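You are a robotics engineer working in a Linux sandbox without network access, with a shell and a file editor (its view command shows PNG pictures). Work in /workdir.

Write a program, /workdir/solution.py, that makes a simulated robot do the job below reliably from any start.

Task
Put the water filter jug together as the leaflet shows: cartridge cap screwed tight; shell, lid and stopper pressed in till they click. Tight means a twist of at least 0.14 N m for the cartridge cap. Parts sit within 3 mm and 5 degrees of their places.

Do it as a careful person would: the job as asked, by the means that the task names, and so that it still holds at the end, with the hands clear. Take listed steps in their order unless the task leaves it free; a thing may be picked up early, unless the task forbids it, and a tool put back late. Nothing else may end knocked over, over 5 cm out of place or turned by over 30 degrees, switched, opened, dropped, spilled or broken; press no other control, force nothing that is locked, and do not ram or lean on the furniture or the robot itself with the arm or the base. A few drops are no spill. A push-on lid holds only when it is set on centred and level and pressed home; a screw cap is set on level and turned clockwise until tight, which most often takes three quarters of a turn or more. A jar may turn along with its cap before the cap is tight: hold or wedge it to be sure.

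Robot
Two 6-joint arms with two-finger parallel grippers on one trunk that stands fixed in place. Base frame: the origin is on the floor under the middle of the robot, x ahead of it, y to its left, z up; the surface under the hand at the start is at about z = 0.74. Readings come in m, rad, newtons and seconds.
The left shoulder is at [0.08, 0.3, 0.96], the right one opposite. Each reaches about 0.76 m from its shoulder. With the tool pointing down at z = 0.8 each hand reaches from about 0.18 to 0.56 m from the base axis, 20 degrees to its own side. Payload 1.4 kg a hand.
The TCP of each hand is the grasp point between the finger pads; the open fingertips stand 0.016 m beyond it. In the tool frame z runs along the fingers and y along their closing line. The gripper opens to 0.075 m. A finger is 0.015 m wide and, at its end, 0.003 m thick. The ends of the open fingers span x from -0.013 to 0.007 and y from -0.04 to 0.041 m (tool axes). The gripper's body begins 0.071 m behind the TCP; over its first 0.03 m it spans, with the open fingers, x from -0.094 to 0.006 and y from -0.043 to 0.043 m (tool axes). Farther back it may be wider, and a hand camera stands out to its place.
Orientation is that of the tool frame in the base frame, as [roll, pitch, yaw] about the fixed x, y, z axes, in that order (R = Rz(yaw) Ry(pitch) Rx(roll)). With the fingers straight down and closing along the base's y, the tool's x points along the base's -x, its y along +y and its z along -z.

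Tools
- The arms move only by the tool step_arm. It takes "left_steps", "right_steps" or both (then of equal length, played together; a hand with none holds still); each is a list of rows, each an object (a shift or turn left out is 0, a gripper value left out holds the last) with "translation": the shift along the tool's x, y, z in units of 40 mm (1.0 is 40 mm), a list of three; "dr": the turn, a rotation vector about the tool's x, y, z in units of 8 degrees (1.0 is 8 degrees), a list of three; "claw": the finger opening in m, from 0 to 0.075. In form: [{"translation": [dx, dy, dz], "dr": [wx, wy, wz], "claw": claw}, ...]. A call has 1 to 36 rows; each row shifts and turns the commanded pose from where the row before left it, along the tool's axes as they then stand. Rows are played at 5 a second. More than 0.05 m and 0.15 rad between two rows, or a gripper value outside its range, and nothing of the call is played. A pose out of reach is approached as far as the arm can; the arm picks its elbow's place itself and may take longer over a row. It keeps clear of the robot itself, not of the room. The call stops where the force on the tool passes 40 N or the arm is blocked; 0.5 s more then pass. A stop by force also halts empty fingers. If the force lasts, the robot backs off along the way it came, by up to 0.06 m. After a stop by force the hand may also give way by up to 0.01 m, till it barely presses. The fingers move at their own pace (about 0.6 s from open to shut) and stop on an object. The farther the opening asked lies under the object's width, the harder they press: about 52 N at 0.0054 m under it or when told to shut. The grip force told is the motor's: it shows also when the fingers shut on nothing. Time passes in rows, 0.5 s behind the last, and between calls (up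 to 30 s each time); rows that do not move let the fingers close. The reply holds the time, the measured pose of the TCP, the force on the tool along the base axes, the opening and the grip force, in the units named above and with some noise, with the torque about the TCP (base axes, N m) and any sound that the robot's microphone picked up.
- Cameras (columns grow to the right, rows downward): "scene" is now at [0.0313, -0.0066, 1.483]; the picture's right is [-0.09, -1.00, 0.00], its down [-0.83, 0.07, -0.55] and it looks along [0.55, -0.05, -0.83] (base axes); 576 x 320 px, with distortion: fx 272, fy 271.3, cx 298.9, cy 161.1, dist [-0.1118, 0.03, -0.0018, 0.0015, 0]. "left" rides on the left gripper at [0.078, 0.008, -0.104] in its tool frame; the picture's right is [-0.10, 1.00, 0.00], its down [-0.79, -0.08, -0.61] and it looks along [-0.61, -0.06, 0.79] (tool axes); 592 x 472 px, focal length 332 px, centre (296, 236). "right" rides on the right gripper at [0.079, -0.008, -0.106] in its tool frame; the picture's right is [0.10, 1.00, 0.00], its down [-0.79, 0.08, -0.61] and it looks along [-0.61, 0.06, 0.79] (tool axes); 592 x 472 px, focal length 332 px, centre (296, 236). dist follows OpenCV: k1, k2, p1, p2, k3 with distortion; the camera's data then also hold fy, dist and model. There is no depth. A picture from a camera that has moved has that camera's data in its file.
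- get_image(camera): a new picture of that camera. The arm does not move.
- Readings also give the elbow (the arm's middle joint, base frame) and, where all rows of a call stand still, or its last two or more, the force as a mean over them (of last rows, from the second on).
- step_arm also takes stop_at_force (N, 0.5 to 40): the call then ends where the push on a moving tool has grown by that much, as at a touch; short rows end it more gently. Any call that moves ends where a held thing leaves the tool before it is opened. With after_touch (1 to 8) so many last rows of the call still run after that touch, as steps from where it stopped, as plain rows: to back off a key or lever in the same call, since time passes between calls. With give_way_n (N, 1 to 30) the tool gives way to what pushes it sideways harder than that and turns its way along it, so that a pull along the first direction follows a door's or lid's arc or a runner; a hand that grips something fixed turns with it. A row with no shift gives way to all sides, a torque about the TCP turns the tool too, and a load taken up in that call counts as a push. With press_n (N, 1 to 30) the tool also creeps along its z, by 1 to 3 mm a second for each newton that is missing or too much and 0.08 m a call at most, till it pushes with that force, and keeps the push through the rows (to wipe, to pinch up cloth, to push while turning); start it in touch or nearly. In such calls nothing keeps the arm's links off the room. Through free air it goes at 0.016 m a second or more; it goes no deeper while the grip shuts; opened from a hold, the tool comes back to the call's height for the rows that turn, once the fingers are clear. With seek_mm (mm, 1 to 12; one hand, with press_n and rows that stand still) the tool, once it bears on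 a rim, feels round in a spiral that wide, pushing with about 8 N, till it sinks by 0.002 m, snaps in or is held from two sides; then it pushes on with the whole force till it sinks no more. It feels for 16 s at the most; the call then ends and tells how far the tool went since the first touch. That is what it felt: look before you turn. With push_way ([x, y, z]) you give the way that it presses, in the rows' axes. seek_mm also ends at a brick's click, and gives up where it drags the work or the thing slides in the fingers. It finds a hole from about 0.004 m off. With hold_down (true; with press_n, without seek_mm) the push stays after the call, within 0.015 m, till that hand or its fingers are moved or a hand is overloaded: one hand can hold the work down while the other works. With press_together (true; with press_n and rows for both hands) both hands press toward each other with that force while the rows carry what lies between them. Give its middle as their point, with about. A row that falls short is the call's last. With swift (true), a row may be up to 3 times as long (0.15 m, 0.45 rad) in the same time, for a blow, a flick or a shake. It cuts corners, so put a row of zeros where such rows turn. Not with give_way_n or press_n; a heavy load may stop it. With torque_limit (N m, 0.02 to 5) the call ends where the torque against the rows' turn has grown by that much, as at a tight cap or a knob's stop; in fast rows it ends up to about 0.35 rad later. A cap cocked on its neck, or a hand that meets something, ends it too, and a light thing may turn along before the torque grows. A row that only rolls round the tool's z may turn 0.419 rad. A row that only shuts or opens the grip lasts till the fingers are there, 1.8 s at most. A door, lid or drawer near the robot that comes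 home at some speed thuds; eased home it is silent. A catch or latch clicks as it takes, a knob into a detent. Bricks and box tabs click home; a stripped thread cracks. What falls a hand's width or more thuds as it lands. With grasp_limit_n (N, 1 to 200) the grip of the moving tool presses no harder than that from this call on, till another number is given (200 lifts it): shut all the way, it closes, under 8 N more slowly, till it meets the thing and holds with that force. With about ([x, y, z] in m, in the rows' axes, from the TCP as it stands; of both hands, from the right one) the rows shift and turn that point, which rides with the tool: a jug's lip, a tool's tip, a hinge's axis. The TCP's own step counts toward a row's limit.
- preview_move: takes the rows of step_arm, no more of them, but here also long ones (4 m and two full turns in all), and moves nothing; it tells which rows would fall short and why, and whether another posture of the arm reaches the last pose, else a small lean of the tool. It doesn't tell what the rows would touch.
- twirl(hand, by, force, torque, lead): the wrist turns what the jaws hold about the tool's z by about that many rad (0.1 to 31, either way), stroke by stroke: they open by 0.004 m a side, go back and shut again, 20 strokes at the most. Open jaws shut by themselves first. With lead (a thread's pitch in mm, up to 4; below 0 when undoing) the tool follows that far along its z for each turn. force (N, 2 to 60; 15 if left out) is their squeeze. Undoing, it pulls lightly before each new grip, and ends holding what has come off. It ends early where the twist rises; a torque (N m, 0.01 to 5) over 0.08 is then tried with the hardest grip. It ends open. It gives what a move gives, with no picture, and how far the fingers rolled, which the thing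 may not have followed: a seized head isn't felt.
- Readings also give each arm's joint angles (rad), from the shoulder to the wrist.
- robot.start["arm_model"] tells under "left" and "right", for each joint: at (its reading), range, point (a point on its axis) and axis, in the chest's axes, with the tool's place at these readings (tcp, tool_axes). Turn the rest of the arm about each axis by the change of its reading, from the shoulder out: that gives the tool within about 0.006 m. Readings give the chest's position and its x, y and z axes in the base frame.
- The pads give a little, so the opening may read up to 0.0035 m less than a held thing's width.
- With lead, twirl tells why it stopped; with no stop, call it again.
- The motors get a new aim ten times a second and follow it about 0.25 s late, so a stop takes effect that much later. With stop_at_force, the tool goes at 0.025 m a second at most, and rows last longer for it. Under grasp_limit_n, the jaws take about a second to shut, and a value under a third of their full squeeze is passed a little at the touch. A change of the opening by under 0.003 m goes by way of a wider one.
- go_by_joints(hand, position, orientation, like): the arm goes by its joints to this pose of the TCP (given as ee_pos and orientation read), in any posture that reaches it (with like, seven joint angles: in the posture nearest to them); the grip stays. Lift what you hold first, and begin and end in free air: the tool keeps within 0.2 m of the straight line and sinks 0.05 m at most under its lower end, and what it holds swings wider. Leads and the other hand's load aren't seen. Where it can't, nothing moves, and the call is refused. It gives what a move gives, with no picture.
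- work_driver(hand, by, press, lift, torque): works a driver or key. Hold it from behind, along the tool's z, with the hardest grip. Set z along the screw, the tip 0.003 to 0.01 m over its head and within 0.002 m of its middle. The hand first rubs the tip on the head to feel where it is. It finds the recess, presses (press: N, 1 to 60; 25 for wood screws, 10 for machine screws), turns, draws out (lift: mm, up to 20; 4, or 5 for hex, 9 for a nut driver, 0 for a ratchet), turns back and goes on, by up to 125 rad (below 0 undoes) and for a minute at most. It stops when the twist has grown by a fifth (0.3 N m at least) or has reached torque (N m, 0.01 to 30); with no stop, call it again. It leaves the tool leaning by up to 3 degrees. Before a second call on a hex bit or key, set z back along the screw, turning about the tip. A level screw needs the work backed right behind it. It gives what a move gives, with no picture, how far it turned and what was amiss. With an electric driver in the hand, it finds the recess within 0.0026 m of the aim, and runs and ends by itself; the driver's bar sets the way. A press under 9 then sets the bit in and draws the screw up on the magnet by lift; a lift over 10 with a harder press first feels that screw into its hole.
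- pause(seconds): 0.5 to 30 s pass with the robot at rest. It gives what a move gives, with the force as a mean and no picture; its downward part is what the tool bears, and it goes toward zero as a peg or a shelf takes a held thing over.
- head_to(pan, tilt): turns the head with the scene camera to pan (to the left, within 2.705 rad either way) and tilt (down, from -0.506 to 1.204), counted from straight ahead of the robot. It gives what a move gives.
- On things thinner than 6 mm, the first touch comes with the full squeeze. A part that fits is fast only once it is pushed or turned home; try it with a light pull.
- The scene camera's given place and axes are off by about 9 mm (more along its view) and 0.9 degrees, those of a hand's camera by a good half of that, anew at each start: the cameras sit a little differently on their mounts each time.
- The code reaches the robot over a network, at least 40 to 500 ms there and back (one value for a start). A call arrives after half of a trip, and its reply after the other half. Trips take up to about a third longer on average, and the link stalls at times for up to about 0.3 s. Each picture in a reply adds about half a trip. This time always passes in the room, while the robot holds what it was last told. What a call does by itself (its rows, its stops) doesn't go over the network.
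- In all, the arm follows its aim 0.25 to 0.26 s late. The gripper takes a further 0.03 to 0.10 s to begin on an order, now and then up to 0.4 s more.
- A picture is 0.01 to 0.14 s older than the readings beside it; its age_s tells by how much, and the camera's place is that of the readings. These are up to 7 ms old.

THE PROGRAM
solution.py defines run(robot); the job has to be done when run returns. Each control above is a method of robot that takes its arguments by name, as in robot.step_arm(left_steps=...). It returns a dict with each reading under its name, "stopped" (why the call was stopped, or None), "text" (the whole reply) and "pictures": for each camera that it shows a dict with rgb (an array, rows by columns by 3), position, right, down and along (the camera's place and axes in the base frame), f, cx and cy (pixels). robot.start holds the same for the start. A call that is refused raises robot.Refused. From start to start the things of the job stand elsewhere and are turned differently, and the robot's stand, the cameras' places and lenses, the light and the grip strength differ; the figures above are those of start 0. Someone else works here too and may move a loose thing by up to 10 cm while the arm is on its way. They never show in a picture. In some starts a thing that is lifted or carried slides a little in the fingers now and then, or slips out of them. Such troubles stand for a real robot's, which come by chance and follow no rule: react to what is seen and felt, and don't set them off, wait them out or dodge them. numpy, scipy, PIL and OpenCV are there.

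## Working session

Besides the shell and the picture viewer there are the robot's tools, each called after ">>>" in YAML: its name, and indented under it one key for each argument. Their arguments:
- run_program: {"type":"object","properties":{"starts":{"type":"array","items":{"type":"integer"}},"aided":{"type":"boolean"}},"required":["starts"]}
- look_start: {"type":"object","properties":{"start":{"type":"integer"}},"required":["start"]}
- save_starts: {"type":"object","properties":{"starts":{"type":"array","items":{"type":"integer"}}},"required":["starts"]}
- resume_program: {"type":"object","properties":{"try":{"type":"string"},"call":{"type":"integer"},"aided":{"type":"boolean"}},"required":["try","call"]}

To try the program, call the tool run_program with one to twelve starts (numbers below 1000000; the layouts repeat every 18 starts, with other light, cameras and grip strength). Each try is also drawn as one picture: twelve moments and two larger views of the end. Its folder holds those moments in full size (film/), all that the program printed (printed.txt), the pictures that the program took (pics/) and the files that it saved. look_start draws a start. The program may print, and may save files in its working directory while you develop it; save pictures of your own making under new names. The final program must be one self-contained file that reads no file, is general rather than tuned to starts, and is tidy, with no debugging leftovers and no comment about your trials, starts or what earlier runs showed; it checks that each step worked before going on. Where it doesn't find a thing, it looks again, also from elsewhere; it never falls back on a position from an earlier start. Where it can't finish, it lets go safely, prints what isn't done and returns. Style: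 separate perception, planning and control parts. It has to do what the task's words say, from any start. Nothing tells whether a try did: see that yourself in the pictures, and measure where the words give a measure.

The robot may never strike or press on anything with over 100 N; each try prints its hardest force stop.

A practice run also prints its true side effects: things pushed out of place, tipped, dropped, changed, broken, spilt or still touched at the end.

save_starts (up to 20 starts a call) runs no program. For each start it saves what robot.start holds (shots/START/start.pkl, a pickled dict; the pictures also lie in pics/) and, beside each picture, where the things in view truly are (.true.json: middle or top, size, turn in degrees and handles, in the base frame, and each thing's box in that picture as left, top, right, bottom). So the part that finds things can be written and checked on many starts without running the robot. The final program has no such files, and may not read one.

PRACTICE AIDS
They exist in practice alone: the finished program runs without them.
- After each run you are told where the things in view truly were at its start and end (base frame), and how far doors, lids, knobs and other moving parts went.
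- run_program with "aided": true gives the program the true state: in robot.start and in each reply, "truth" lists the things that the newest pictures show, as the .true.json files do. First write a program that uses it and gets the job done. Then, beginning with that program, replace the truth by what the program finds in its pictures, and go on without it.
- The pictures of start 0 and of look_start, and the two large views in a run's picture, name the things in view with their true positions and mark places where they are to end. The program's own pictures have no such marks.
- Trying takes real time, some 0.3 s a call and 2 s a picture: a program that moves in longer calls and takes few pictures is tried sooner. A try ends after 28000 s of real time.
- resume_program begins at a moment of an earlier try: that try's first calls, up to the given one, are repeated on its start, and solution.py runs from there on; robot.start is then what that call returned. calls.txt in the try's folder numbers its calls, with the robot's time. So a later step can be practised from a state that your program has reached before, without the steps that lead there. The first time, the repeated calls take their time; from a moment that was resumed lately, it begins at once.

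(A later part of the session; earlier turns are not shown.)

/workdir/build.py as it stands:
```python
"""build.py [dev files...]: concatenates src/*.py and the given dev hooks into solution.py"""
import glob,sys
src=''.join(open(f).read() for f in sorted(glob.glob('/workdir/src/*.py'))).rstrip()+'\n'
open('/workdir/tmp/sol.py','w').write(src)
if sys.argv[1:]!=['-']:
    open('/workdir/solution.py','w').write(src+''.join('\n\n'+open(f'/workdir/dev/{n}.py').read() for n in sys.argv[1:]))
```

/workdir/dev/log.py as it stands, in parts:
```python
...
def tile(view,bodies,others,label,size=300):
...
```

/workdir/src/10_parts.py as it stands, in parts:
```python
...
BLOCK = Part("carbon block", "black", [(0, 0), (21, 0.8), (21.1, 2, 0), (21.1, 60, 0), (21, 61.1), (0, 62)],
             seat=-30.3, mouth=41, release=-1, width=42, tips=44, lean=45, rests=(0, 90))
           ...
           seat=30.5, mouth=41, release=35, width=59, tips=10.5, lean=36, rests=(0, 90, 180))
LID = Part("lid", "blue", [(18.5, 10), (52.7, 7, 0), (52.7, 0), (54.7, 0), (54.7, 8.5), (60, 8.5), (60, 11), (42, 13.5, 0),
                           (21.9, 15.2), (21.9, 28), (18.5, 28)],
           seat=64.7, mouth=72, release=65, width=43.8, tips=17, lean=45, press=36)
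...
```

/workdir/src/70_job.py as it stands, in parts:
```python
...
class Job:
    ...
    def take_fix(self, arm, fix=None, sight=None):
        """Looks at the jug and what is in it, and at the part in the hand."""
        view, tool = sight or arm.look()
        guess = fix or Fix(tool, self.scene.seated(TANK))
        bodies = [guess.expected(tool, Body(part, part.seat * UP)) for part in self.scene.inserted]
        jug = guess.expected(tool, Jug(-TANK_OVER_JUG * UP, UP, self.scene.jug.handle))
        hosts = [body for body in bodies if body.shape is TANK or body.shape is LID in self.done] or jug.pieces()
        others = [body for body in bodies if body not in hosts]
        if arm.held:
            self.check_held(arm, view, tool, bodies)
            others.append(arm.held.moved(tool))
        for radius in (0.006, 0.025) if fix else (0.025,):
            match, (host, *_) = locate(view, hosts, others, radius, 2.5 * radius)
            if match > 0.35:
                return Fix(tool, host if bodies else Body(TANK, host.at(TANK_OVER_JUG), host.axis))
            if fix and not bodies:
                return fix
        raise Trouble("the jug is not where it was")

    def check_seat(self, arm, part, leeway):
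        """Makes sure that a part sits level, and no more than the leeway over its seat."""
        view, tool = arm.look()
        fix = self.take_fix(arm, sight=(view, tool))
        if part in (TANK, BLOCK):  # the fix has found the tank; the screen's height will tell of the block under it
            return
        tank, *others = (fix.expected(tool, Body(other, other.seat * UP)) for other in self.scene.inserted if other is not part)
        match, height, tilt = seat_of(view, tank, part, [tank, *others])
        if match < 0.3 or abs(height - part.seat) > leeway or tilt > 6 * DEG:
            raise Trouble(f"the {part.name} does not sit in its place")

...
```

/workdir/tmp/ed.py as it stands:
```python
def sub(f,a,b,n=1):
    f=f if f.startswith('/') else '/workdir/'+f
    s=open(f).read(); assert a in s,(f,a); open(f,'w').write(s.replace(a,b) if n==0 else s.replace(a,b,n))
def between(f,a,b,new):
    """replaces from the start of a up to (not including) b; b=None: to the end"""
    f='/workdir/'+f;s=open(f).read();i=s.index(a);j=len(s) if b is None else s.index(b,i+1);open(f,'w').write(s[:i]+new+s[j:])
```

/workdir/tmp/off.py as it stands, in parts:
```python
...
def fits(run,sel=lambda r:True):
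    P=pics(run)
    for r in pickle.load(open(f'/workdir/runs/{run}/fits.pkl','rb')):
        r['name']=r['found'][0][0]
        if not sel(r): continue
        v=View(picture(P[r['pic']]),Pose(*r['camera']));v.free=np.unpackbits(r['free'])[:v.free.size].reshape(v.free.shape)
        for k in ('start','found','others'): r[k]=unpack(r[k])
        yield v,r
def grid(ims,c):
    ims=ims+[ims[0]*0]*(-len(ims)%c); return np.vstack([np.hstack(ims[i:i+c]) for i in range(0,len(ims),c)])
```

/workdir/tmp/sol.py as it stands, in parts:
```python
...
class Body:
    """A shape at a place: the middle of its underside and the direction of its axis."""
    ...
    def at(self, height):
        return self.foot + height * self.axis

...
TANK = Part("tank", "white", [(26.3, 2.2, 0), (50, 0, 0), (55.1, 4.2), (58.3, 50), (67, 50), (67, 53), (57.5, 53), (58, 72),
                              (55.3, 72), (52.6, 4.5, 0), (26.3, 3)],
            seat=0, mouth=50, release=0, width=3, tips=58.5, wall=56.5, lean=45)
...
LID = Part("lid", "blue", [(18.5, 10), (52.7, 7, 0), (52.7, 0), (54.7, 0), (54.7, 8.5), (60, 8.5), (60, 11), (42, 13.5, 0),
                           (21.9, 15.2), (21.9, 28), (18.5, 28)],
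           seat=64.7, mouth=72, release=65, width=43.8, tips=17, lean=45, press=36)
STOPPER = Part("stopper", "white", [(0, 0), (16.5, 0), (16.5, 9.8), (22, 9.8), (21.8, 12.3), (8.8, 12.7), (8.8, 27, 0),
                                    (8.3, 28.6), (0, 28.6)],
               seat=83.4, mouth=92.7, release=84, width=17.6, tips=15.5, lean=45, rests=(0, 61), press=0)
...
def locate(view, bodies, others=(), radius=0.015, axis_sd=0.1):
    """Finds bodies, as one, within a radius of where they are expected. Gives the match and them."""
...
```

```bash
cd /workdir && cat tmp/prof.py | head -40; cat > tmp/t.py <<'E'
from off import *
ims=[]
for v,r in fits('009_start0',lambda r:r['pic']>431):
    if r['name'] in ('lid','stopper') and r['pic'] not in (451,504) and r['label']!='take': ims.append(tile(v,r['found'],r['others'],f"{r['pic']} {r['match']:.2f}",450))
    if r['name']=='tank' and r['pic'] in (474,487,521):
        t=r['found'][0];B=[Body(p,t.at(p.seat),t.axis) for p in (TANK,LID,STOPPER)];m,f=locate(v,B[:2],B[2:]*(r['pic']>500),.02,.05);ims.append(tile(v,f,B[2:]*(r['pic']>500),f"{r['pic']} {m:.2f}",450))
cv2.imwrite('/workdir/tmp/a.png',grid(ims,3))
E
cd tmp; OMP_NUM_THREADS=1 python t.py
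```

```text
from off import *
P={
'tank':(lambda h,b,m,z1,z2,t,i,fl,u,z0,zb:[(h,zb),(51,zb,0),(b,z0),(m,z1),(67,z1),(67,z2),(u,z2),(t,72),(i,72),(b-2.5,fl,0),(h,fl)],[26.4,55,58.2,50,53,58,55.3,3,57.5,4,0]),
'lid':(lambda p,z1,z2,z3,c,i,zi:[(i,zi),(p-2,zi-3,0),(p-2,0),(p,0),(p,z1),(60,z1),(60,z2),(42,z2*.4+z3*.6,0),(c,z3),(c,28),(i,28)],[54.7,8.5,11,15.2,21.9,18.5,10]),
'stopper':(lambda p,z1,z2,k,z3,k2,z4:[(0,0),(p,0),(p,z1),(22,z1),(21.8,z2),(k,z3),(k,27,0),(k2,z4),(0,z4)],[16.5,9.8,12.3,8.8,12.7,8.3,28.6]),
'screen':(lambda z1,k,k2,z4,r:[(0,0),(r,0),(21,z1),(k,z1),(k,16,0),(k2,z4),(0,z4)],[1.5,5.8,5.3,18.2,20.5]),
'cartridge cap':(lambda b,t,m:[(0,0),(b,0),(29.3,1.5,0),(29.3,m-1.5,0),(t,m),(0,m)],[29,28.7,24.5]),
'cartridge shell':(lambda b,m,z1,z2,t,i,b0,t2,z0:[(0,z0),(b0,z0),(b,3,0),(m,z1),(31,z1),(31,z2),(t,z2),(t2,75),(i,75),(i,3,0),(0,3)],[24.5,25,38,42,25.3,22,23.5,25.3,0]),
'carbon block':(lambda k,z:[(0,z),(k,z),(21,2,0),(21,60,0),(k,62-z),(0,62-z)],[20.5,.4]),
'jug':(lambda b,i,fl,t:[(0,0),(b,0),(t,170),(i,170),(b-3,fl,0),(0,fl)],[60,61.5,4,64.5]),
}
def fit_profile(name,fn,x,V,reaches=(4,4,3,3,2,2,2,1.5,1.5,1.5,1,1,1,1)):
    x=np.array(x,float);x0=x.copy();K=len(x);col=SH[name].colour
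    for reach in reaches:
        sh=Shape(name,col,fn(*x));D=np.array([(Shape(name,col,fn(*(x+.01*e))).corners-sh.corners)/.01 for e in np.eye(K)])
        A=np.eye(K)*.5;B=(x0-x)*.5;qs=[]
        for w in V:
            v=w[0];q,(b,)=refine(v,[Body(sh,w[1].foot,w[1].axis)],w[2],reaches=(reach,reach),axis_sd=.05);w[1]=b;qs.append(q)
            pts,tan,con=outline(v,[b],w[2]);n=v.normals(pts,tan);off,cl=v.edges(v.project(pts),n,con,reach);sl=v.slopes(pts,n)
            z=(pts-b.foot)@b.axis;rad=pts-b.foot-z[:,None]*b.axis;rz=np.c_[np.linalg.norm(rad,axis=1),z];rad=unit(rad)
            e=sh.ends-sh.corners;s=np.clip(((rz[:,None]-sh.corners)*e).sum(2)/(e*e).sum(1),0,1)
            k=np.linalg.norm(sh.corners+s[...,None]*e-rz[:,None],axis=2).argmin(1);s=s[np.arange(len(k)),k]
            d=D[:,k]*(1-s)[:,None]+D[:,(k+1)%len(e)]*s[:,None]
            Jx=(d[...,0]*(sl*rad).sum(1)+d[...,1]*(sl@b.axis)).T;Jp=np.c_[sl,np.cross(pts-b.centre,sl)]
            W=cl/(1+(off/(.5*reach))**2)**1.5/4;J=np.c_[Jx,Jp];H=(J.T*W)@J;g=(J.T*W)@off
            Hi=np.linalg.inv(H[K:,K:]+np.eye(6)*400);A+=H[:K,:K]-H[:K,K:]@Hi@H[K:,:K];B+=g[:K]-H[:K,K:]@Hi@g[K:]
        x+=np.linalg.solve(A,B)
    print(name,np.round(np.array(qs)*100).astype(int),'\n  ',[tuple(round(float(a),1) for a in c) for c in fn(*x)],flush=True)
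runs=sys.argv[2:];ims=[]
for name,(fn,x) in P.items():
    if name.split()[-1] not in sys.argv[1].split(','): continue
    V=[]
    for run in runs:
        last=None
        for v,r in fits(run,lambda r:r['name']==name and r['match']>.45):
            rel=v.camera.inverse().apply(r['found'][0].foot)
            if last is not None and norm(rel-last)<.012: continue
            last=rel;V.append([v,r['found'][0],r['others']+r['found'][1:]])
    V=V[::1+len(V)//30]
    fit_profile(name,fn,x,V)
```

View /workdir/tmp/a.png

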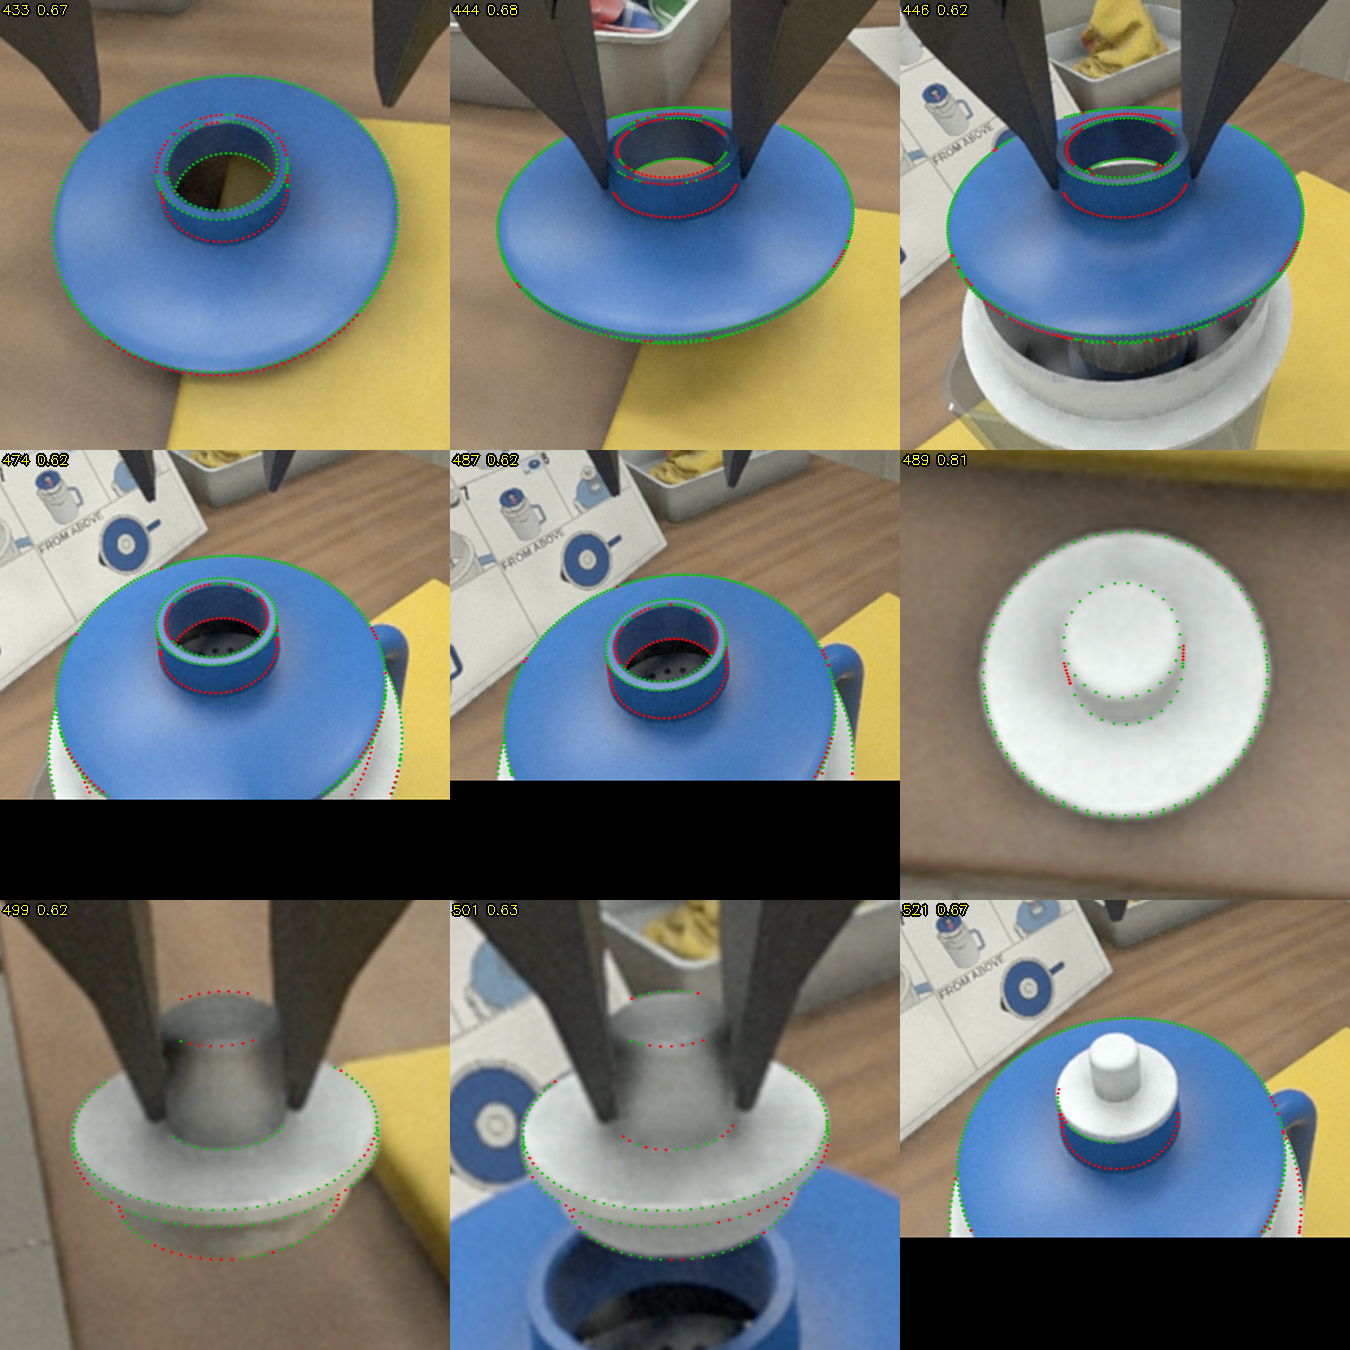

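```bash
cd /workdir/tmp && sed -i 's/\[54.7,8.5,11,15.2,21.9,18.5,10\]/[54.7,8.5,11,16.8,21.9,18.5,10]/' prof.py && OMP_NUM_THREADS=1 python prof.py lid,stopper 009_start0 && python - <<'E'
from ed import *
J='src/70_job.py'
sub(J,"if body.shape is TANK or body.shape is LID in self.done]","if body.shape in (TANK, LID)]")
sub(J,"""        if part in (TANK, BLOCK):  # the fix has found the tank; the screen's height will tell of the block under it""","""        if part in (TANK, LID, BLOCK):  # the fix has found the first two; the screen's height will tell of the block""")
sub('src/10_parts.py','(42, 13.5, 0),\n                           (21.9, 15.2)','(42, 14.5, 0),\n                           (21.9, 16.8)')
E
cd .. && python build.py truthscene log && OMP_NUM_THREADS=1 python tmp/mock.py 3
```

```text
lid [69 67 71 76] 
   [(18.4, 10.9), (52.2, 7.9, 0.0), (52.2, 0.0), (54.2, 0.0), (54.2, 8.9), (60.0, 8.9), (60.0, 11.8), (42.0, 13.4, 0.0), (22.6, 14.5), (22.6, 28.0), (18.4, 28.0)]
stopper [81 82 81 63] 
   [(0.0, 0.0), (16.6, 0.0), (16.6, 9.7), (22.0, 9.7), (21.8, 12.0), (8.8, 12.4), (8.8, 27.0, 0.0), (8.2, 28.1), (0.0, 28.1)]
3: calls 438 sim 580 wall 5 cpu 5
```

>>> run_program:
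  starts: [19,20,21,25,26,27,28,32]
  aided: true

```text
start 19: the program ran to its end; ended at 374 s after 237 calls; force stops 0; side effects: filter screen is still touched; picture: runs/010_start19/film.png
truly, at the start (base frame, m): filter tank middle [0.422, 0.295, 0.792], turned -90.0 degrees; carbon block middle [0.283, 0.127, 0.787], turned -161.0 degrees; filter screen middle [0.511, 0.039, 0.761], turned 57.0 degrees; cartridge shell middle [0.301, -0.102, 0.793], turned 171.0 degrees; cartridge cap middle [0.562, -0.043, 0.753], turned 13.0 degrees; tank lid middle [0.348, 0.402, 0.77], turned -90.0 degrees; filler stopper middle [0.553, 0.314, 0.754], turned -38.0 degrees; filter jug middle [0.392, 0.115, 0.841], turned -90.0 degrees; filter board middle [0.392, 0.14, 0.748], turned -90.0 degrees; filter leaflet middle [0.753, 0.147, 0.873], turned -91.0 degrees; red napkin middle [0.653, 0.612, 0.775], its own corners [[0.611, 0.601, 0.753], [0.702, 0.547, 0.746], [0.78, 0.613, 0.763], [0.607, 0.718, 0.745]], 40% lying open
truly, at the end (base frame, m): filter tank middle [0.401, 0.142, 0.912], turned -111.0 degrees; carbon block middle [0.401, 0.142, 0.877], turned 33.0 degrees; filter screen middle [0.17, -0.575, 0.998], turned -45.0 degrees; cartridge shell middle [0.401, 0.142, 0.88], turned -152.0 degrees; cartridge cap middle [0.562, -0.043, 0.753], turned 13.0 degrees; tank lid middle [0.348, 0.402, 0.77], turned -90.0 degrees; filler stopper middle [0.553, 0.314, 0.754], turned -38.0 degrees
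EXC Trouble('neither hand can get there')
calls 237 sim 373 wall 683 cpu 26

start 20: the program ran to its end; ended at 1368 s after 1067 calls; force stops 0; side effects: filter cap is still touched; picture: runs/010_start20/film.png
truly, at the start (base frame, m): filter tank middle [0.472, 0.295, 0.792], turned -90.0 degrees; carbon block middle [0.301, 0.077, 0.771], turned -87.0 degrees; filter screen middle [0.536, -0.062, 0.766], turned 33.0 degrees; cartridge shell middle [0.382, -0.253, 0.77], turned 11.0 degrees; cartridge cap middle [0.572, 0.113, 0.762], turned 47.0 degrees; tank lid middle [0.397, 0.476, 0.769], turned 69.0 degrees; filler stopper middle [0.537, 0.498, 0.754], turned 131.0 degrees; filter jug middle [0.442, 0.115, 0.841], turned -90.0 degrees; filter board middle [0.442, 0.14, 0.748], turned -90.0 degrees; filter leaflet middle [0.816, 0.155, 0.873], turned -93.0 degrees
truly, at the end (base frame, m): filter tank middle [0.577, 0.086, 0.912], turned 122.0 degrees; cartridge cap middle [0.577, 0.086, 0.92], turned -60.0 degrees; tank lid middle [0.397, 0.479, 0.768], turned 69.0 degrees; filter jug middle [0.595, 0.07, 0.841], turned -48.0 degrees; filter board middle [0.442, 0.14, 0.748], turned -90.0 degrees; filter leaflet middle [0.816, 0.155, 0.873], turned -93.0 degrees
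EXC Trouble('the pose is out of reach')
calls 1067 sim 1368 wall 2700 cpu 50

start 21: the program ran to its end; ended at 1226 s after 1147 calls; force stops 0; side effects: none; picture: runs/010_start21/film.png
truly, at the start (base frame, m): filter tank middle [0.422, 0.145, 0.792], turned -90.0 degrees; carbon block middle [0.401, -0.169, 0.787], turned 15.0 degrees; filter screen middle [0.378, -0.362, 0.757], turned -70.0 degrees; cartridge shell middle [0.542, -0.237, 0.777], turned 36.0 degrees; cartridge cap middle [0.525, -0.15, 0.762], turned 92.0 degrees; tank lid middle [0.32, 0.324, 0.766], turned -58.0 degrees; filler stopper middle [0.464, 0.337, 0.761], turned 121.0 degrees; filter jug middle [0.392, -0.035, 0.841], turned -90.0 degrees; filter board middle [0.392, -0.01, 0.748], turned -90.0 degrees; red napkin middle [0.653, 0.462, 0.775], its own corners [[0.611, 0.451, 0.753], [0.702, 0.397, 0.746], [0.78, 0.463, 0.763], [0.607, 0.568, 0.745]], 40% lying open; blue tea towel middle [0.707, 0.494, 0.759], its own corners [[0.594, 0.541, 0.747], [0.7, 0.498, 0.745], [0.86, 0.429, 0.746], [0.702, 0.374, 0.745]], 23% lying open; linen basket middle [0.727, 0.473, 0.772], turned 0.0 degrees; green dish cloth middle [0.789, 0.477, 0.772], its own corners [[0.716, 0.391, 0.755], [0.86, 0.402, 0.745], [0.81, 0.47, 0.803], [0.697, 0.542, 0.805]], 32% lying open; filter leaflet middle [0.749, 0.024, 0.873], turned -89.0 degrees
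truly, at the end (base frame, m): filter tank middle [0.557, -0.158, 0.904], turned 131.0 degrees; filter screen middle [0.56, -0.158, 0.91], turned 53.0 degrees; cartridge shell middle [0.55, -0.158, 0.872], turned 73.0 degrees; cartridge cap middle [0.558, -0.158, 0.911], turned -72.0 degrees; tank lid middle [0.317, 0.325, 0.765], turned -59.0 degrees; filler stopper middle [0.464, 0.34, 0.761], turned 121.0 degrees; filter jug middle [0.527, -0.178, 0.837], turned -120.0 degrees; filter board middle [0.392, -0.01, 0.748], turned -90.0 degrees; filter leaflet middle [0.749, 0.024, 0.873], turned -89.0 degrees
EXC Trouble('the jug is not where it was')
calls 1147 sim 1225 wall 2635 cpu 50

start 25: the program ran to its end; ended at 184 s after 99 calls; force stops 0; side effects: none; picture: runs/010_start25/film.png
truly, at the start (base frame, m): filter tank middle [0.564, 0.258, 0.792], turned -104.0 degrees; carbon block middle [0.422, -0.07, 0.787], turned -116.0 degrees; filter screen middle [0.611, -0.22, 0.762], turned -106.0 degrees; cartridge shell middle [0.678, -0.105, 0.77], turned 85.0 degrees; cartridge cap middle [0.507, -0.269, 0.761], turned 10.0 degrees; tank lid middle [0.458, 0.443, 0.765], turned -172.0 degrees; filler stopper middle [0.432, 0.297, 0.77], turned -128.0 degrees; filter jug middle [0.492, 0.065, 0.841], turned -90.0 degrees; filter board middle [0.492, 0.09, 0.748], turned -90.0 degrees; filter leaflet middle [0.821, 0.143, 0.873], turned -103.0 degrees
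truly, at the end (base frame, m): filter tank middle [0.485, 0.093, 0.912], turned -110.0 degrees; carbon block middle [0.422, -0.07, 0.787], turned -116.0 degrees; filter screen middle [0.611, -0.22, 0.761], turned -107.0 degrees; cartridge shell middle [0.678, -0.105, 0.77], turned 85.0 degrees; cartridge cap middle [0.507, -0.27, 0.761], turned 10.0 degrees; tank lid middle [0.458, 0.443, 0.765], turned -172.0 degrees; filler stopper middle [0.432, 0.297, 0.77], turned -128.0 degrees; filter jug middle [0.489, 0.068, 0.841], turned -89.0 degrees; filter board middle [0.492, 0.09, 0.748], turned -90.0 degrees; filter leaflet middle [0.821, 0.143, 0.873], turned -103.0 degrees
EXC Trouble('neither hand can get there')
calls 99 sim 183 wall 307 cpu 20

start 26: the program ran to its end; ended at 968 s after 841 calls; force stops 0; side effects: filter funnel is still touched; picture: runs/010_start26/film.png
truly, at the start (base frame, m): filter tank middle [0.642, 0.142, 0.785], turned -3.0 degrees; carbon block middle [0.33, 0.087, 0.761], turned -91.0 degrees; filter screen middle [0.354, -0.195, 0.75], turned 138.0 degrees; cartridge shell middle [0.35, -0.039, 0.777], turned -169.0 degrees; cartridge cap middle [0.578, -0.317, 0.769], turned 78.0 degrees; tank lid middle [0.424, 0.212, 0.77], turned 176.0 degrees; filler stopper middle [0.508, 0.347, 0.754], turned 50.0 degrees; filter jug middle [0.492, -0.035, 0.841], turned -90.0 degrees; filter board middle [0.492, -0.01, 0.748], turned -90.0 degrees; red napkin middle [0.753, 0.462, 0.775], its own corners [[0.711, 0.451, 0.753], [0.802, 0.397, 0.746], [0.88, 0.463, 0.763], [0.707, 0.568, 0.745]], 40% lying open
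truly, at the end (base frame, m): filter tank middle [0.558, -0.025, 0.912], turned -48.0 degrees; cartridge cap middle [0.558, -0.025, 0.92], turned -126.0 degrees; tank lid middle [0.424, 0.212, 0.77], turned 176.0 degrees; filler stopper middle [0.508, 0.347, 0.754], turned 50.0 degrees; filter jug middle [0.574, -0.006, 0.841], turned 57.0 degrees; filter board middle [0.492, -0.01, 0.748], turned -90.0 degrees; filter leaflet middle [0.874, -0.005, 0.873], turned -77.0 degrees
EXC Trouble('the pose is out of reach')
calls 841 sim 968 wall 2059 cpu 55

start 27: the program ran to its end; ended at 249 s after 149 calls; force stops 0; side effects: none; picture: runs/010_start27/film.png
truly, at the start (base frame, m): filter tank middle [0.472, 0.245, 0.792], turned -90.0 degrees; carbon block middle [0.285, -0.006, 0.761], turned 88.0 degrees; filter screen middle [0.461, -0.276, 0.75], turned -151.0 degrees; cartridge shell middle [0.594, -0.125, 0.777], turned -166.0 degrees; cartridge cap middle [0.35, -0.171, 0.769], turned -7.0 degrees; tank lid middle [0.388, 0.43, 0.768], turned -92.0 degrees; filler stopper middle [0.303, 0.141, 0.754], turned -178.0 degrees; filter jug middle [0.442, 0.065, 0.841], turned -90.0 degrees; filter board middle [0.442, 0.09, 0.748], turned -90.0 degrees; filter leaflet middle [0.786, 0.2, 0.873], turned -70.0 degrees; red napkin middle [0.703, 0.562, 0.775], its own corners [[0.661, 0.551, 0.753], [0.752, 0.497, 0.746], [0.83, 0.563, 0.763], [0.657, 0.668, 0.745]], 40% lying open
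truly, at the end (base frame, m): filter tank middle [0.37, 0.376, 0.809], turned -82.0 degrees; carbon block middle [0.285, -0.006, 0.761], turned 88.0 degrees; filter screen middle [0.461, -0.276, 0.75], turned -151.0 degrees; cartridge shell middle [0.594, -0.125, 0.777], turned -166.0 degrees; cartridge cap middle [0.35, -0.171, 0.769], turned -7.0 degrees; tank lid middle [0.388, 0.43, 0.77], turned -94.0 degrees; filler stopper middle [0.303, 0.141, 0.754], turned -178.0 degrees; red napkin middle [0.703, 0.562, 0.775], its own corners [[0.661, 0.551, 0.753], [0.752, 0.497, 0.746], [0.83, 0.563, 0.763], [0.657, 0.668, 0.745]], 40% lying open; filter leaflet middle [0.786, 0.2, 0.873], turned -70.0 degrees; blue tea towel middle [0.757, 0.594, 0.759], its own corners [[0.644, 0.641, 0.747], [0.75, 0.598, 0.745], [0.91, 0.529, 0.746], [0.752, 0.474, 0.745]], 23% lying open; linen basket middle [0.777, 0.573, 0.772], turned 0.0 degrees; filter jug middle [0.442, 0.065, 0.841], turned -90.0 degrees; filter board middle [0.442, 0.09, 0.748], turned -90.0 degrees; green dish cloth middle [0.839, 0.577, 0.772], its own corners [[0.766, 0.491, 0.755], [0.91, 0.502, 0.745], [0.86, 0.57, 0.803], [0.747, 0.642, 0.805]], 32% lying open
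EXC Trouble('the tank is not to be found')
calls 149 sim 249 wall 399 cpu 22

start 28: the program ran to its end; ended at 917 s after 739 calls; force stops 0; side effects: none; picture: runs/010_start28/film.png
truly, at the start (base frame, m): filter tank middle [0.548, 0.097, 0.785], turned 95.0 degrees; carbon block middle [0.448, -0.199, 0.787], turned 93.0 degrees; filter screen middle [0.525, -0.066, 0.75], turned -131.0 degrees; cartridge shell middle [0.318, -0.161, 0.793], turned -166.0 degrees; cartridge cap middle [0.534, -0.264, 0.753], turned 134.0 degrees; tank lid middle [0.316, 0.35, 0.768], turned 87.0 degrees; filler stopper middle [0.441, 0.409, 0.754], turned 62.0 degrees; filter jug middle [0.392, 0.015, 0.841], turned -90.0 degrees; filter board middle [0.392, 0.04, 0.748], turned -90.0 degrees; red napkin middle [0.653, 0.512, 0.775], its own corners [[0.611, 0.501, 0.753], [0.702, 0.447, 0.746], [0.78, 0.513, 0.763], [0.607, 0.618, 0.745]], 40% lying open; linen basket middle [0.727, 0.523, 0.772], turned 0.0 degrees; filter leaflet middle [0.761, 0.072, 0.873], turned -81.0 degrees
truly, at the end (base frame, m): filter tank middle [0.382, 0.104, 0.912], turned 9.0 degrees; cartridge shell middle [0.382, 0.104, 0.88], turned 22.0 degrees; cartridge cap middle [0.382, 0.104, 0.92], turned 171.0 degrees; tank lid middle [0.314, 0.352, 0.768], turned 88.0 degrees; filler stopper middle [0.441, 0.409, 0.754], turned 62.0 degrees; filter jug middle [0.398, 0.121, 0.841], turned 53.0 degrees; filter board middle [0.392, 0.04, 0.748], turned -90.0 degrees; filter leaflet middle [0.761, 0.072, 0.873], turned -81.0 degrees
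EXC Trouble('the jug is not where it was')
calls 739 sim 917 wall 1827 cpu 39

start 32: the program ran to its end; ended at 167 s after 95 calls; force stops 0; side effects: none; picture: runs/010_start32/film.png
truly, at the start (base frame, m): filter tank middle [0.476, 0.259, 0.787], turned 86.0 degrees; carbon block middle [0.414, -0.266, 0.771], turned -148.0 degrees; filter screen middle [0.214, -0.12, 0.758], turned -99.0 degrees; cartridge shell middle [0.531, -0.092, 0.77], turned 89.0 degrees; cartridge cap middle [0.463, -0.182, 0.765], turned -164.0 degrees; tank lid middle [0.235, 0.405, 0.764], turned -171.0 degrees; filler stopper middle [0.342, 0.294, 0.77], turned 176.0 degrees; filter jug middle [0.342, 0.065, 0.841], turned -90.0 degrees; filter board middle [0.342, 0.09, 0.748], turned -90.0 degrees; filter leaflet middle [0.674, 0.203, 0.873], turned -91.0 degrees; red napkin middle [0.603, 0.562, 0.775], its own corners [[0.561, 0.551, 0.753], [0.652, 0.497, 0.746], [0.73, 0.563, 0.763], [0.557, 0.668, 0.745]], 40% lying open; blue tea towel middle [0.657, 0.594, 0.759], its own corners [[0.544, 0.641, 0.747], [0.65, 0.598, 0.745], [0.81, 0.529, 0.746], [0.652, 0.474, 0.745]], 23% lying open; linen basket middle [0.677, 0.573, 0.772], turned 0.0 degrees
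truly, at the end (base frame, m): filter tank middle [0.342, 0.087, 0.912], turned 58.0 degrees; carbon block middle [0.414, -0.266, 0.771], turned -148.0 degrees; filter screen middle [0.214, -0.12, 0.758], turned -99.0 degrees; cartridge shell middle [0.531, -0.092, 0.77], turned 89.0 degrees; cartridge cap middle [0.463, -0.182, 0.765], turned -164.0 degrees; tank lid middle [0.235, 0.405, 0.764], turned -171.0 degrees; filler stopper middle [0.342, 0.294, 0.77], turned 176.0 degrees; filter jug middle [0.342, 0.065, 0.841], turned -90.0 degrees; filter board middle [0.342, 0.09, 0.748], turned -90.0 degrees; filter leaflet middle [0.674, 0.203, 0.873], turned -91.0 degrees; yellow t-shirt middle [0.858, -0.29, 0.779], its own corners (two of the hem, then the upper outer ends) [[0.777, -0.285, 0.746], [0.853, -0.267, 0.745], [0.874, -0.388, 0.745], [0.797, -0.217, 0.747]], the middle of its top edge [0.949, -0.343, 0.746], 17% lying open; shirt basket middle [0.849, -0.3, 0.772], turned -90.0 degrees
EXC Trouble('neither hand can get there')
calls 95 sim 167 wall 288 cpu 19
```

```bash
cd /workdir; ls; wc -l src/*.py; ./lg 010_start28 0 2000 "twist|TRUTH" | cut -c1-400 | tail -80
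```

```text
build.py
dev
lg
mv_
pics
runs
shots
solution.py
src
start0
tmp
  121 src/00_geometry.py
  207 src/10_parts.py
  255 src/20_vision.py
  143 src/30_scene.py
  124 src/35_survey.py
   77 src/40_kinematics.py
  269 src/50_planning.py
  192 src/60_control.py
  390 src/70_job.py
 1778 total
[37 t65] TRUTH jug [392 39.5] -90.0 | 
[39 t68] TRUTH jug [392 39.5] -90.0 | 
[44 t74] TRUTH jug [392 39.5] -90.0 | tank [-6 0.5 67 ] y77 t0
[69 t98] TRUTH jug [392 39.5] -90.0 | tank [-3 1.5 0 ] y78 t0
[87 t137] TRUTH jug [392 39.5] -90.0 | tank [-3 1.5 0 ] y78 t0 | shell [-2 -5.5 88.5] y-145 t3
[91 t143] TRUTH jug [392 39.5] -90.0 | tank [-3 1.5 0 ] y78 t0 | shell [-3 2.5 10.5] y-146 t1
[111 t163] TRUTH jug [392 39.5] -90.0 | tank [-3 1.5 0 ] y78 t0 | shell [-3 2.5 -32.5] y-146 t0
[113 t165] TRUTH jug [392 39.5] -90.0 | tank [-3 1.5 0 ] y78 t0 | shell [-3 2.5 -32.5] y-146 t0
[116 t168] TRUTH jug [392 39.5] -90.0 | tank [-3 1.5 0 ] y78 t0 | shell [-3 2.5 -32.5] y-146 t0
[127 t179] TRUTH jug [392 39.5] -90.0 | tank [-3 1.5 0 ] y78 t0 | shell [-3 2.5 -33.5] y-146 t0
[145 t210] TRUTH jug [392 39.5] -90.0 | tank [-3 1.5 0 ] y78 t0 | carbon block [-7 -2.5 98 ] y132 t1
[149 t214] TRUTH jug [392 39.5] -90.0 | tank [-3 1.5 0 ] y78 t0 | carbon block [-4 1.5 51 ] y132 t3
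[171 t237] TRUTH jug [392 39.5] -90.0 | tank [-2 0.5 0 ] y77 t0 | carbon block [-2 0.5 -30 ] y132 t0
[191 t272] TRUTH jug [392 39.5] -90.0 | tank [-2 0.5 0 ] y77 t0 | screen [-6 -0.5 95.5] y-120 t3
[197 t279] TRUTH jug [392 39.5] -90.0 | tank [-2 0.5 0 ] y77 t0 | screen [-3 1.5 49.5] y-120 t0
[218 t299] TRUTH jug [392 39.5] -90.0 | tank [-3 0.5 0 ] y77 t0 | screen [-3 -1.5 32.5] y-120 t0
[235 t332] TRUTH jug [392 39.5] -90.0 | tank [-3 0.5 0 ] y77 t0 | cap [-4 1.5 101.6] y-177 t3
[239 t336] TRUTH jug [392 39.5] -90.0 | tank [-3 0.5 0 ] y77 t0 | cap [-2 -1.5 47.7] y-177 t1
[261 t358] TRUTH jug [392 39.5] -90.0 | tank [-3 -0.5 0 ] y78 t0 | cap [-3 -0.5 34.7] y-176 t0
[264 t370] TRUTH jug [392 39.5] -90.0 | tank [-3 -0.5 0 ] y78 t0 | cap [-3 -0.5 34.7] y-176 t0
[267 t374] TRUTH jug [392 39.5] -90.0 | tank [-3 -0.5 0 ] y78 t0 | cap [-3 -0.5 34.7] y-176 t0
[292 t398] twist False push 6 span 80 Tz 6 5 6 3 8 12 8 6 6 8 6 5 6 5 6 9 7 1
[296 t406] TRUTH jug [391 40.5] -90.0 | tank [-2 -0.5 0 ] y77 t0 | cap [-2 -0.5 34.7] y105 t0
[318 t427] twist False push 6 span 80 Tz 7 10 4 6 6 6 8 3 6 8 6 5 3 4 7 2 8 -1
[323 t436] TRUTH jug [390.3 40.5] -93.0 | tank [-3.3 0.5 0 ] y75 t0 | cap [-3.3 0.5 33.7] y26 t0
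[346 t458] twist False push 6 span 80 Tz 4 5 4 7 3 7 5 6 7 9 10 7 2 8 5 7 8 5
[350 t466] TRUTH jug [388.7 40.4] -94.0 | tank [-2.7 0.6 0 ] y73 t0 | cap [-2.7 0.6 32.7] y-52 t0
[373 t489] twist False push 6 span 80 Tz 7 7 3 4 7 8 4 2 9 7 4 7 8 9 10 10 6 0
[377 t497] TRUTH jug [388.1 41.4] -95.0 | tank [-3.1 -0.4 0 ] y72 t0 | cap [-3.1 -0.4 32.7] y-131 t0
[399 t518] twist False push 6 span 80 Tz 4 7 3 8 8 10 5 9 1 7 8 6 9 11 9 6 3 0
[404 t528] TRUTH jug [387.6 41.4] -96.0 | tank [-2.6 0.6 0 ] y72 t0 | cap [-2.6 0.6 31.7] y149 t0
[431 t554] twist False push 6 span 80 Tz 5 9 3 4 3 8 14 6 8 9 4 6 10 10 11 4 4 4 -2
[435 t562] TRUTH jug [387.6 42.4] -96.0 | tank [-2.6 0.6 0 ] y71 t0 | cap [-2.6 0.6 30.7] y67 t0
[460 t587] twist False push 6 span 80 Tz 2 6 6 8 10 9 7 5 8 10 9 7 13 22 18 26 15 12 14 3
[466 t597] TRUTH jug [390.6 50.6] -113.0 | tank [-1.6 0.4 0 ] y51 t0 | cap [-1.6 0.4 30.7] y-13 t0
[494 t624] twist False push 6 span 80 Tz 13 14 23 15 12 12 23 12 16 11 13 10 14 18 16 17 16 16 21 25 3
[500 t634] TRUTH jug [393.3 57.3] -135.0 | tank [-3.3 -0.3 0 ] y-10 t0 | cap [-3.3 -0.3 30.7] y-90 t0
[529 t663] twist False push 7 span 80 Tz 9 11 17 13 16 14 14 14 12 13 14 17 19 16 15 17 17 21 14 19 -2
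[535 t673] TRUTH jug [393.6 63.5] -152.0 | tank [-3.6 -0.5 0 ] y-71 t0 | cap [-3.6 -0.5 30.7] y-166 t0
[561 t698] twist False push 8 span 80 Tz 11 26 6 18 19 15 12 15 18 14 18 16 18 19 21 13 9 12 13 21 0
[569 t711] TRUTH jug [391.3 72.6] 172.0 | tank [-2.3 -2.6 0 ] y-134 t0 | cap [-2.3 -2.6 30.7] y116 t0
[599 t741] twist False push 9 span 80 Tz 16 20 14 24 17 19 15 26 11 20 11 18 13 20 13 9 15 18 22 15 16 2
[607 t753] TRUTH jug [390.3 79.3] 146.0 | tank [-2.3 -3.3 0 ] y170 t0 | cap [-2.3 -3.3 30.7] y40 t0
[637 t782] twist False push 10 span 80 Tz 18 13 16 16 16 11 14 22 18 19 24 23 24 11 21 18 17 13 15 13 15 -3
[644 t793] TRUTH jug [389.9 84.6] 119.0 | tank [-2.9 -2.6 0 ] y115 t0 | cap [-2.9 -2.6 30.7] y-37 t0
[674 t823] twist False push 11 span 80 Tz 14 17 18 14 12 21 17 25 18 18 16 23 15 16 24 15 12 13 18 17 17 -2
[681 t834] TRUTH jug [383 88.5] 90.0 | tank [-3 -1.5 0 ] y64 t0 | cap [-3 -1.5 30.7] y-108 t0
[711 t864] twist False push 12 span 80 Tz 17 19 14 11 16 19 14 17 21 18 15 18 23 14 18 25 16 15 16 29 25 24 -3
```

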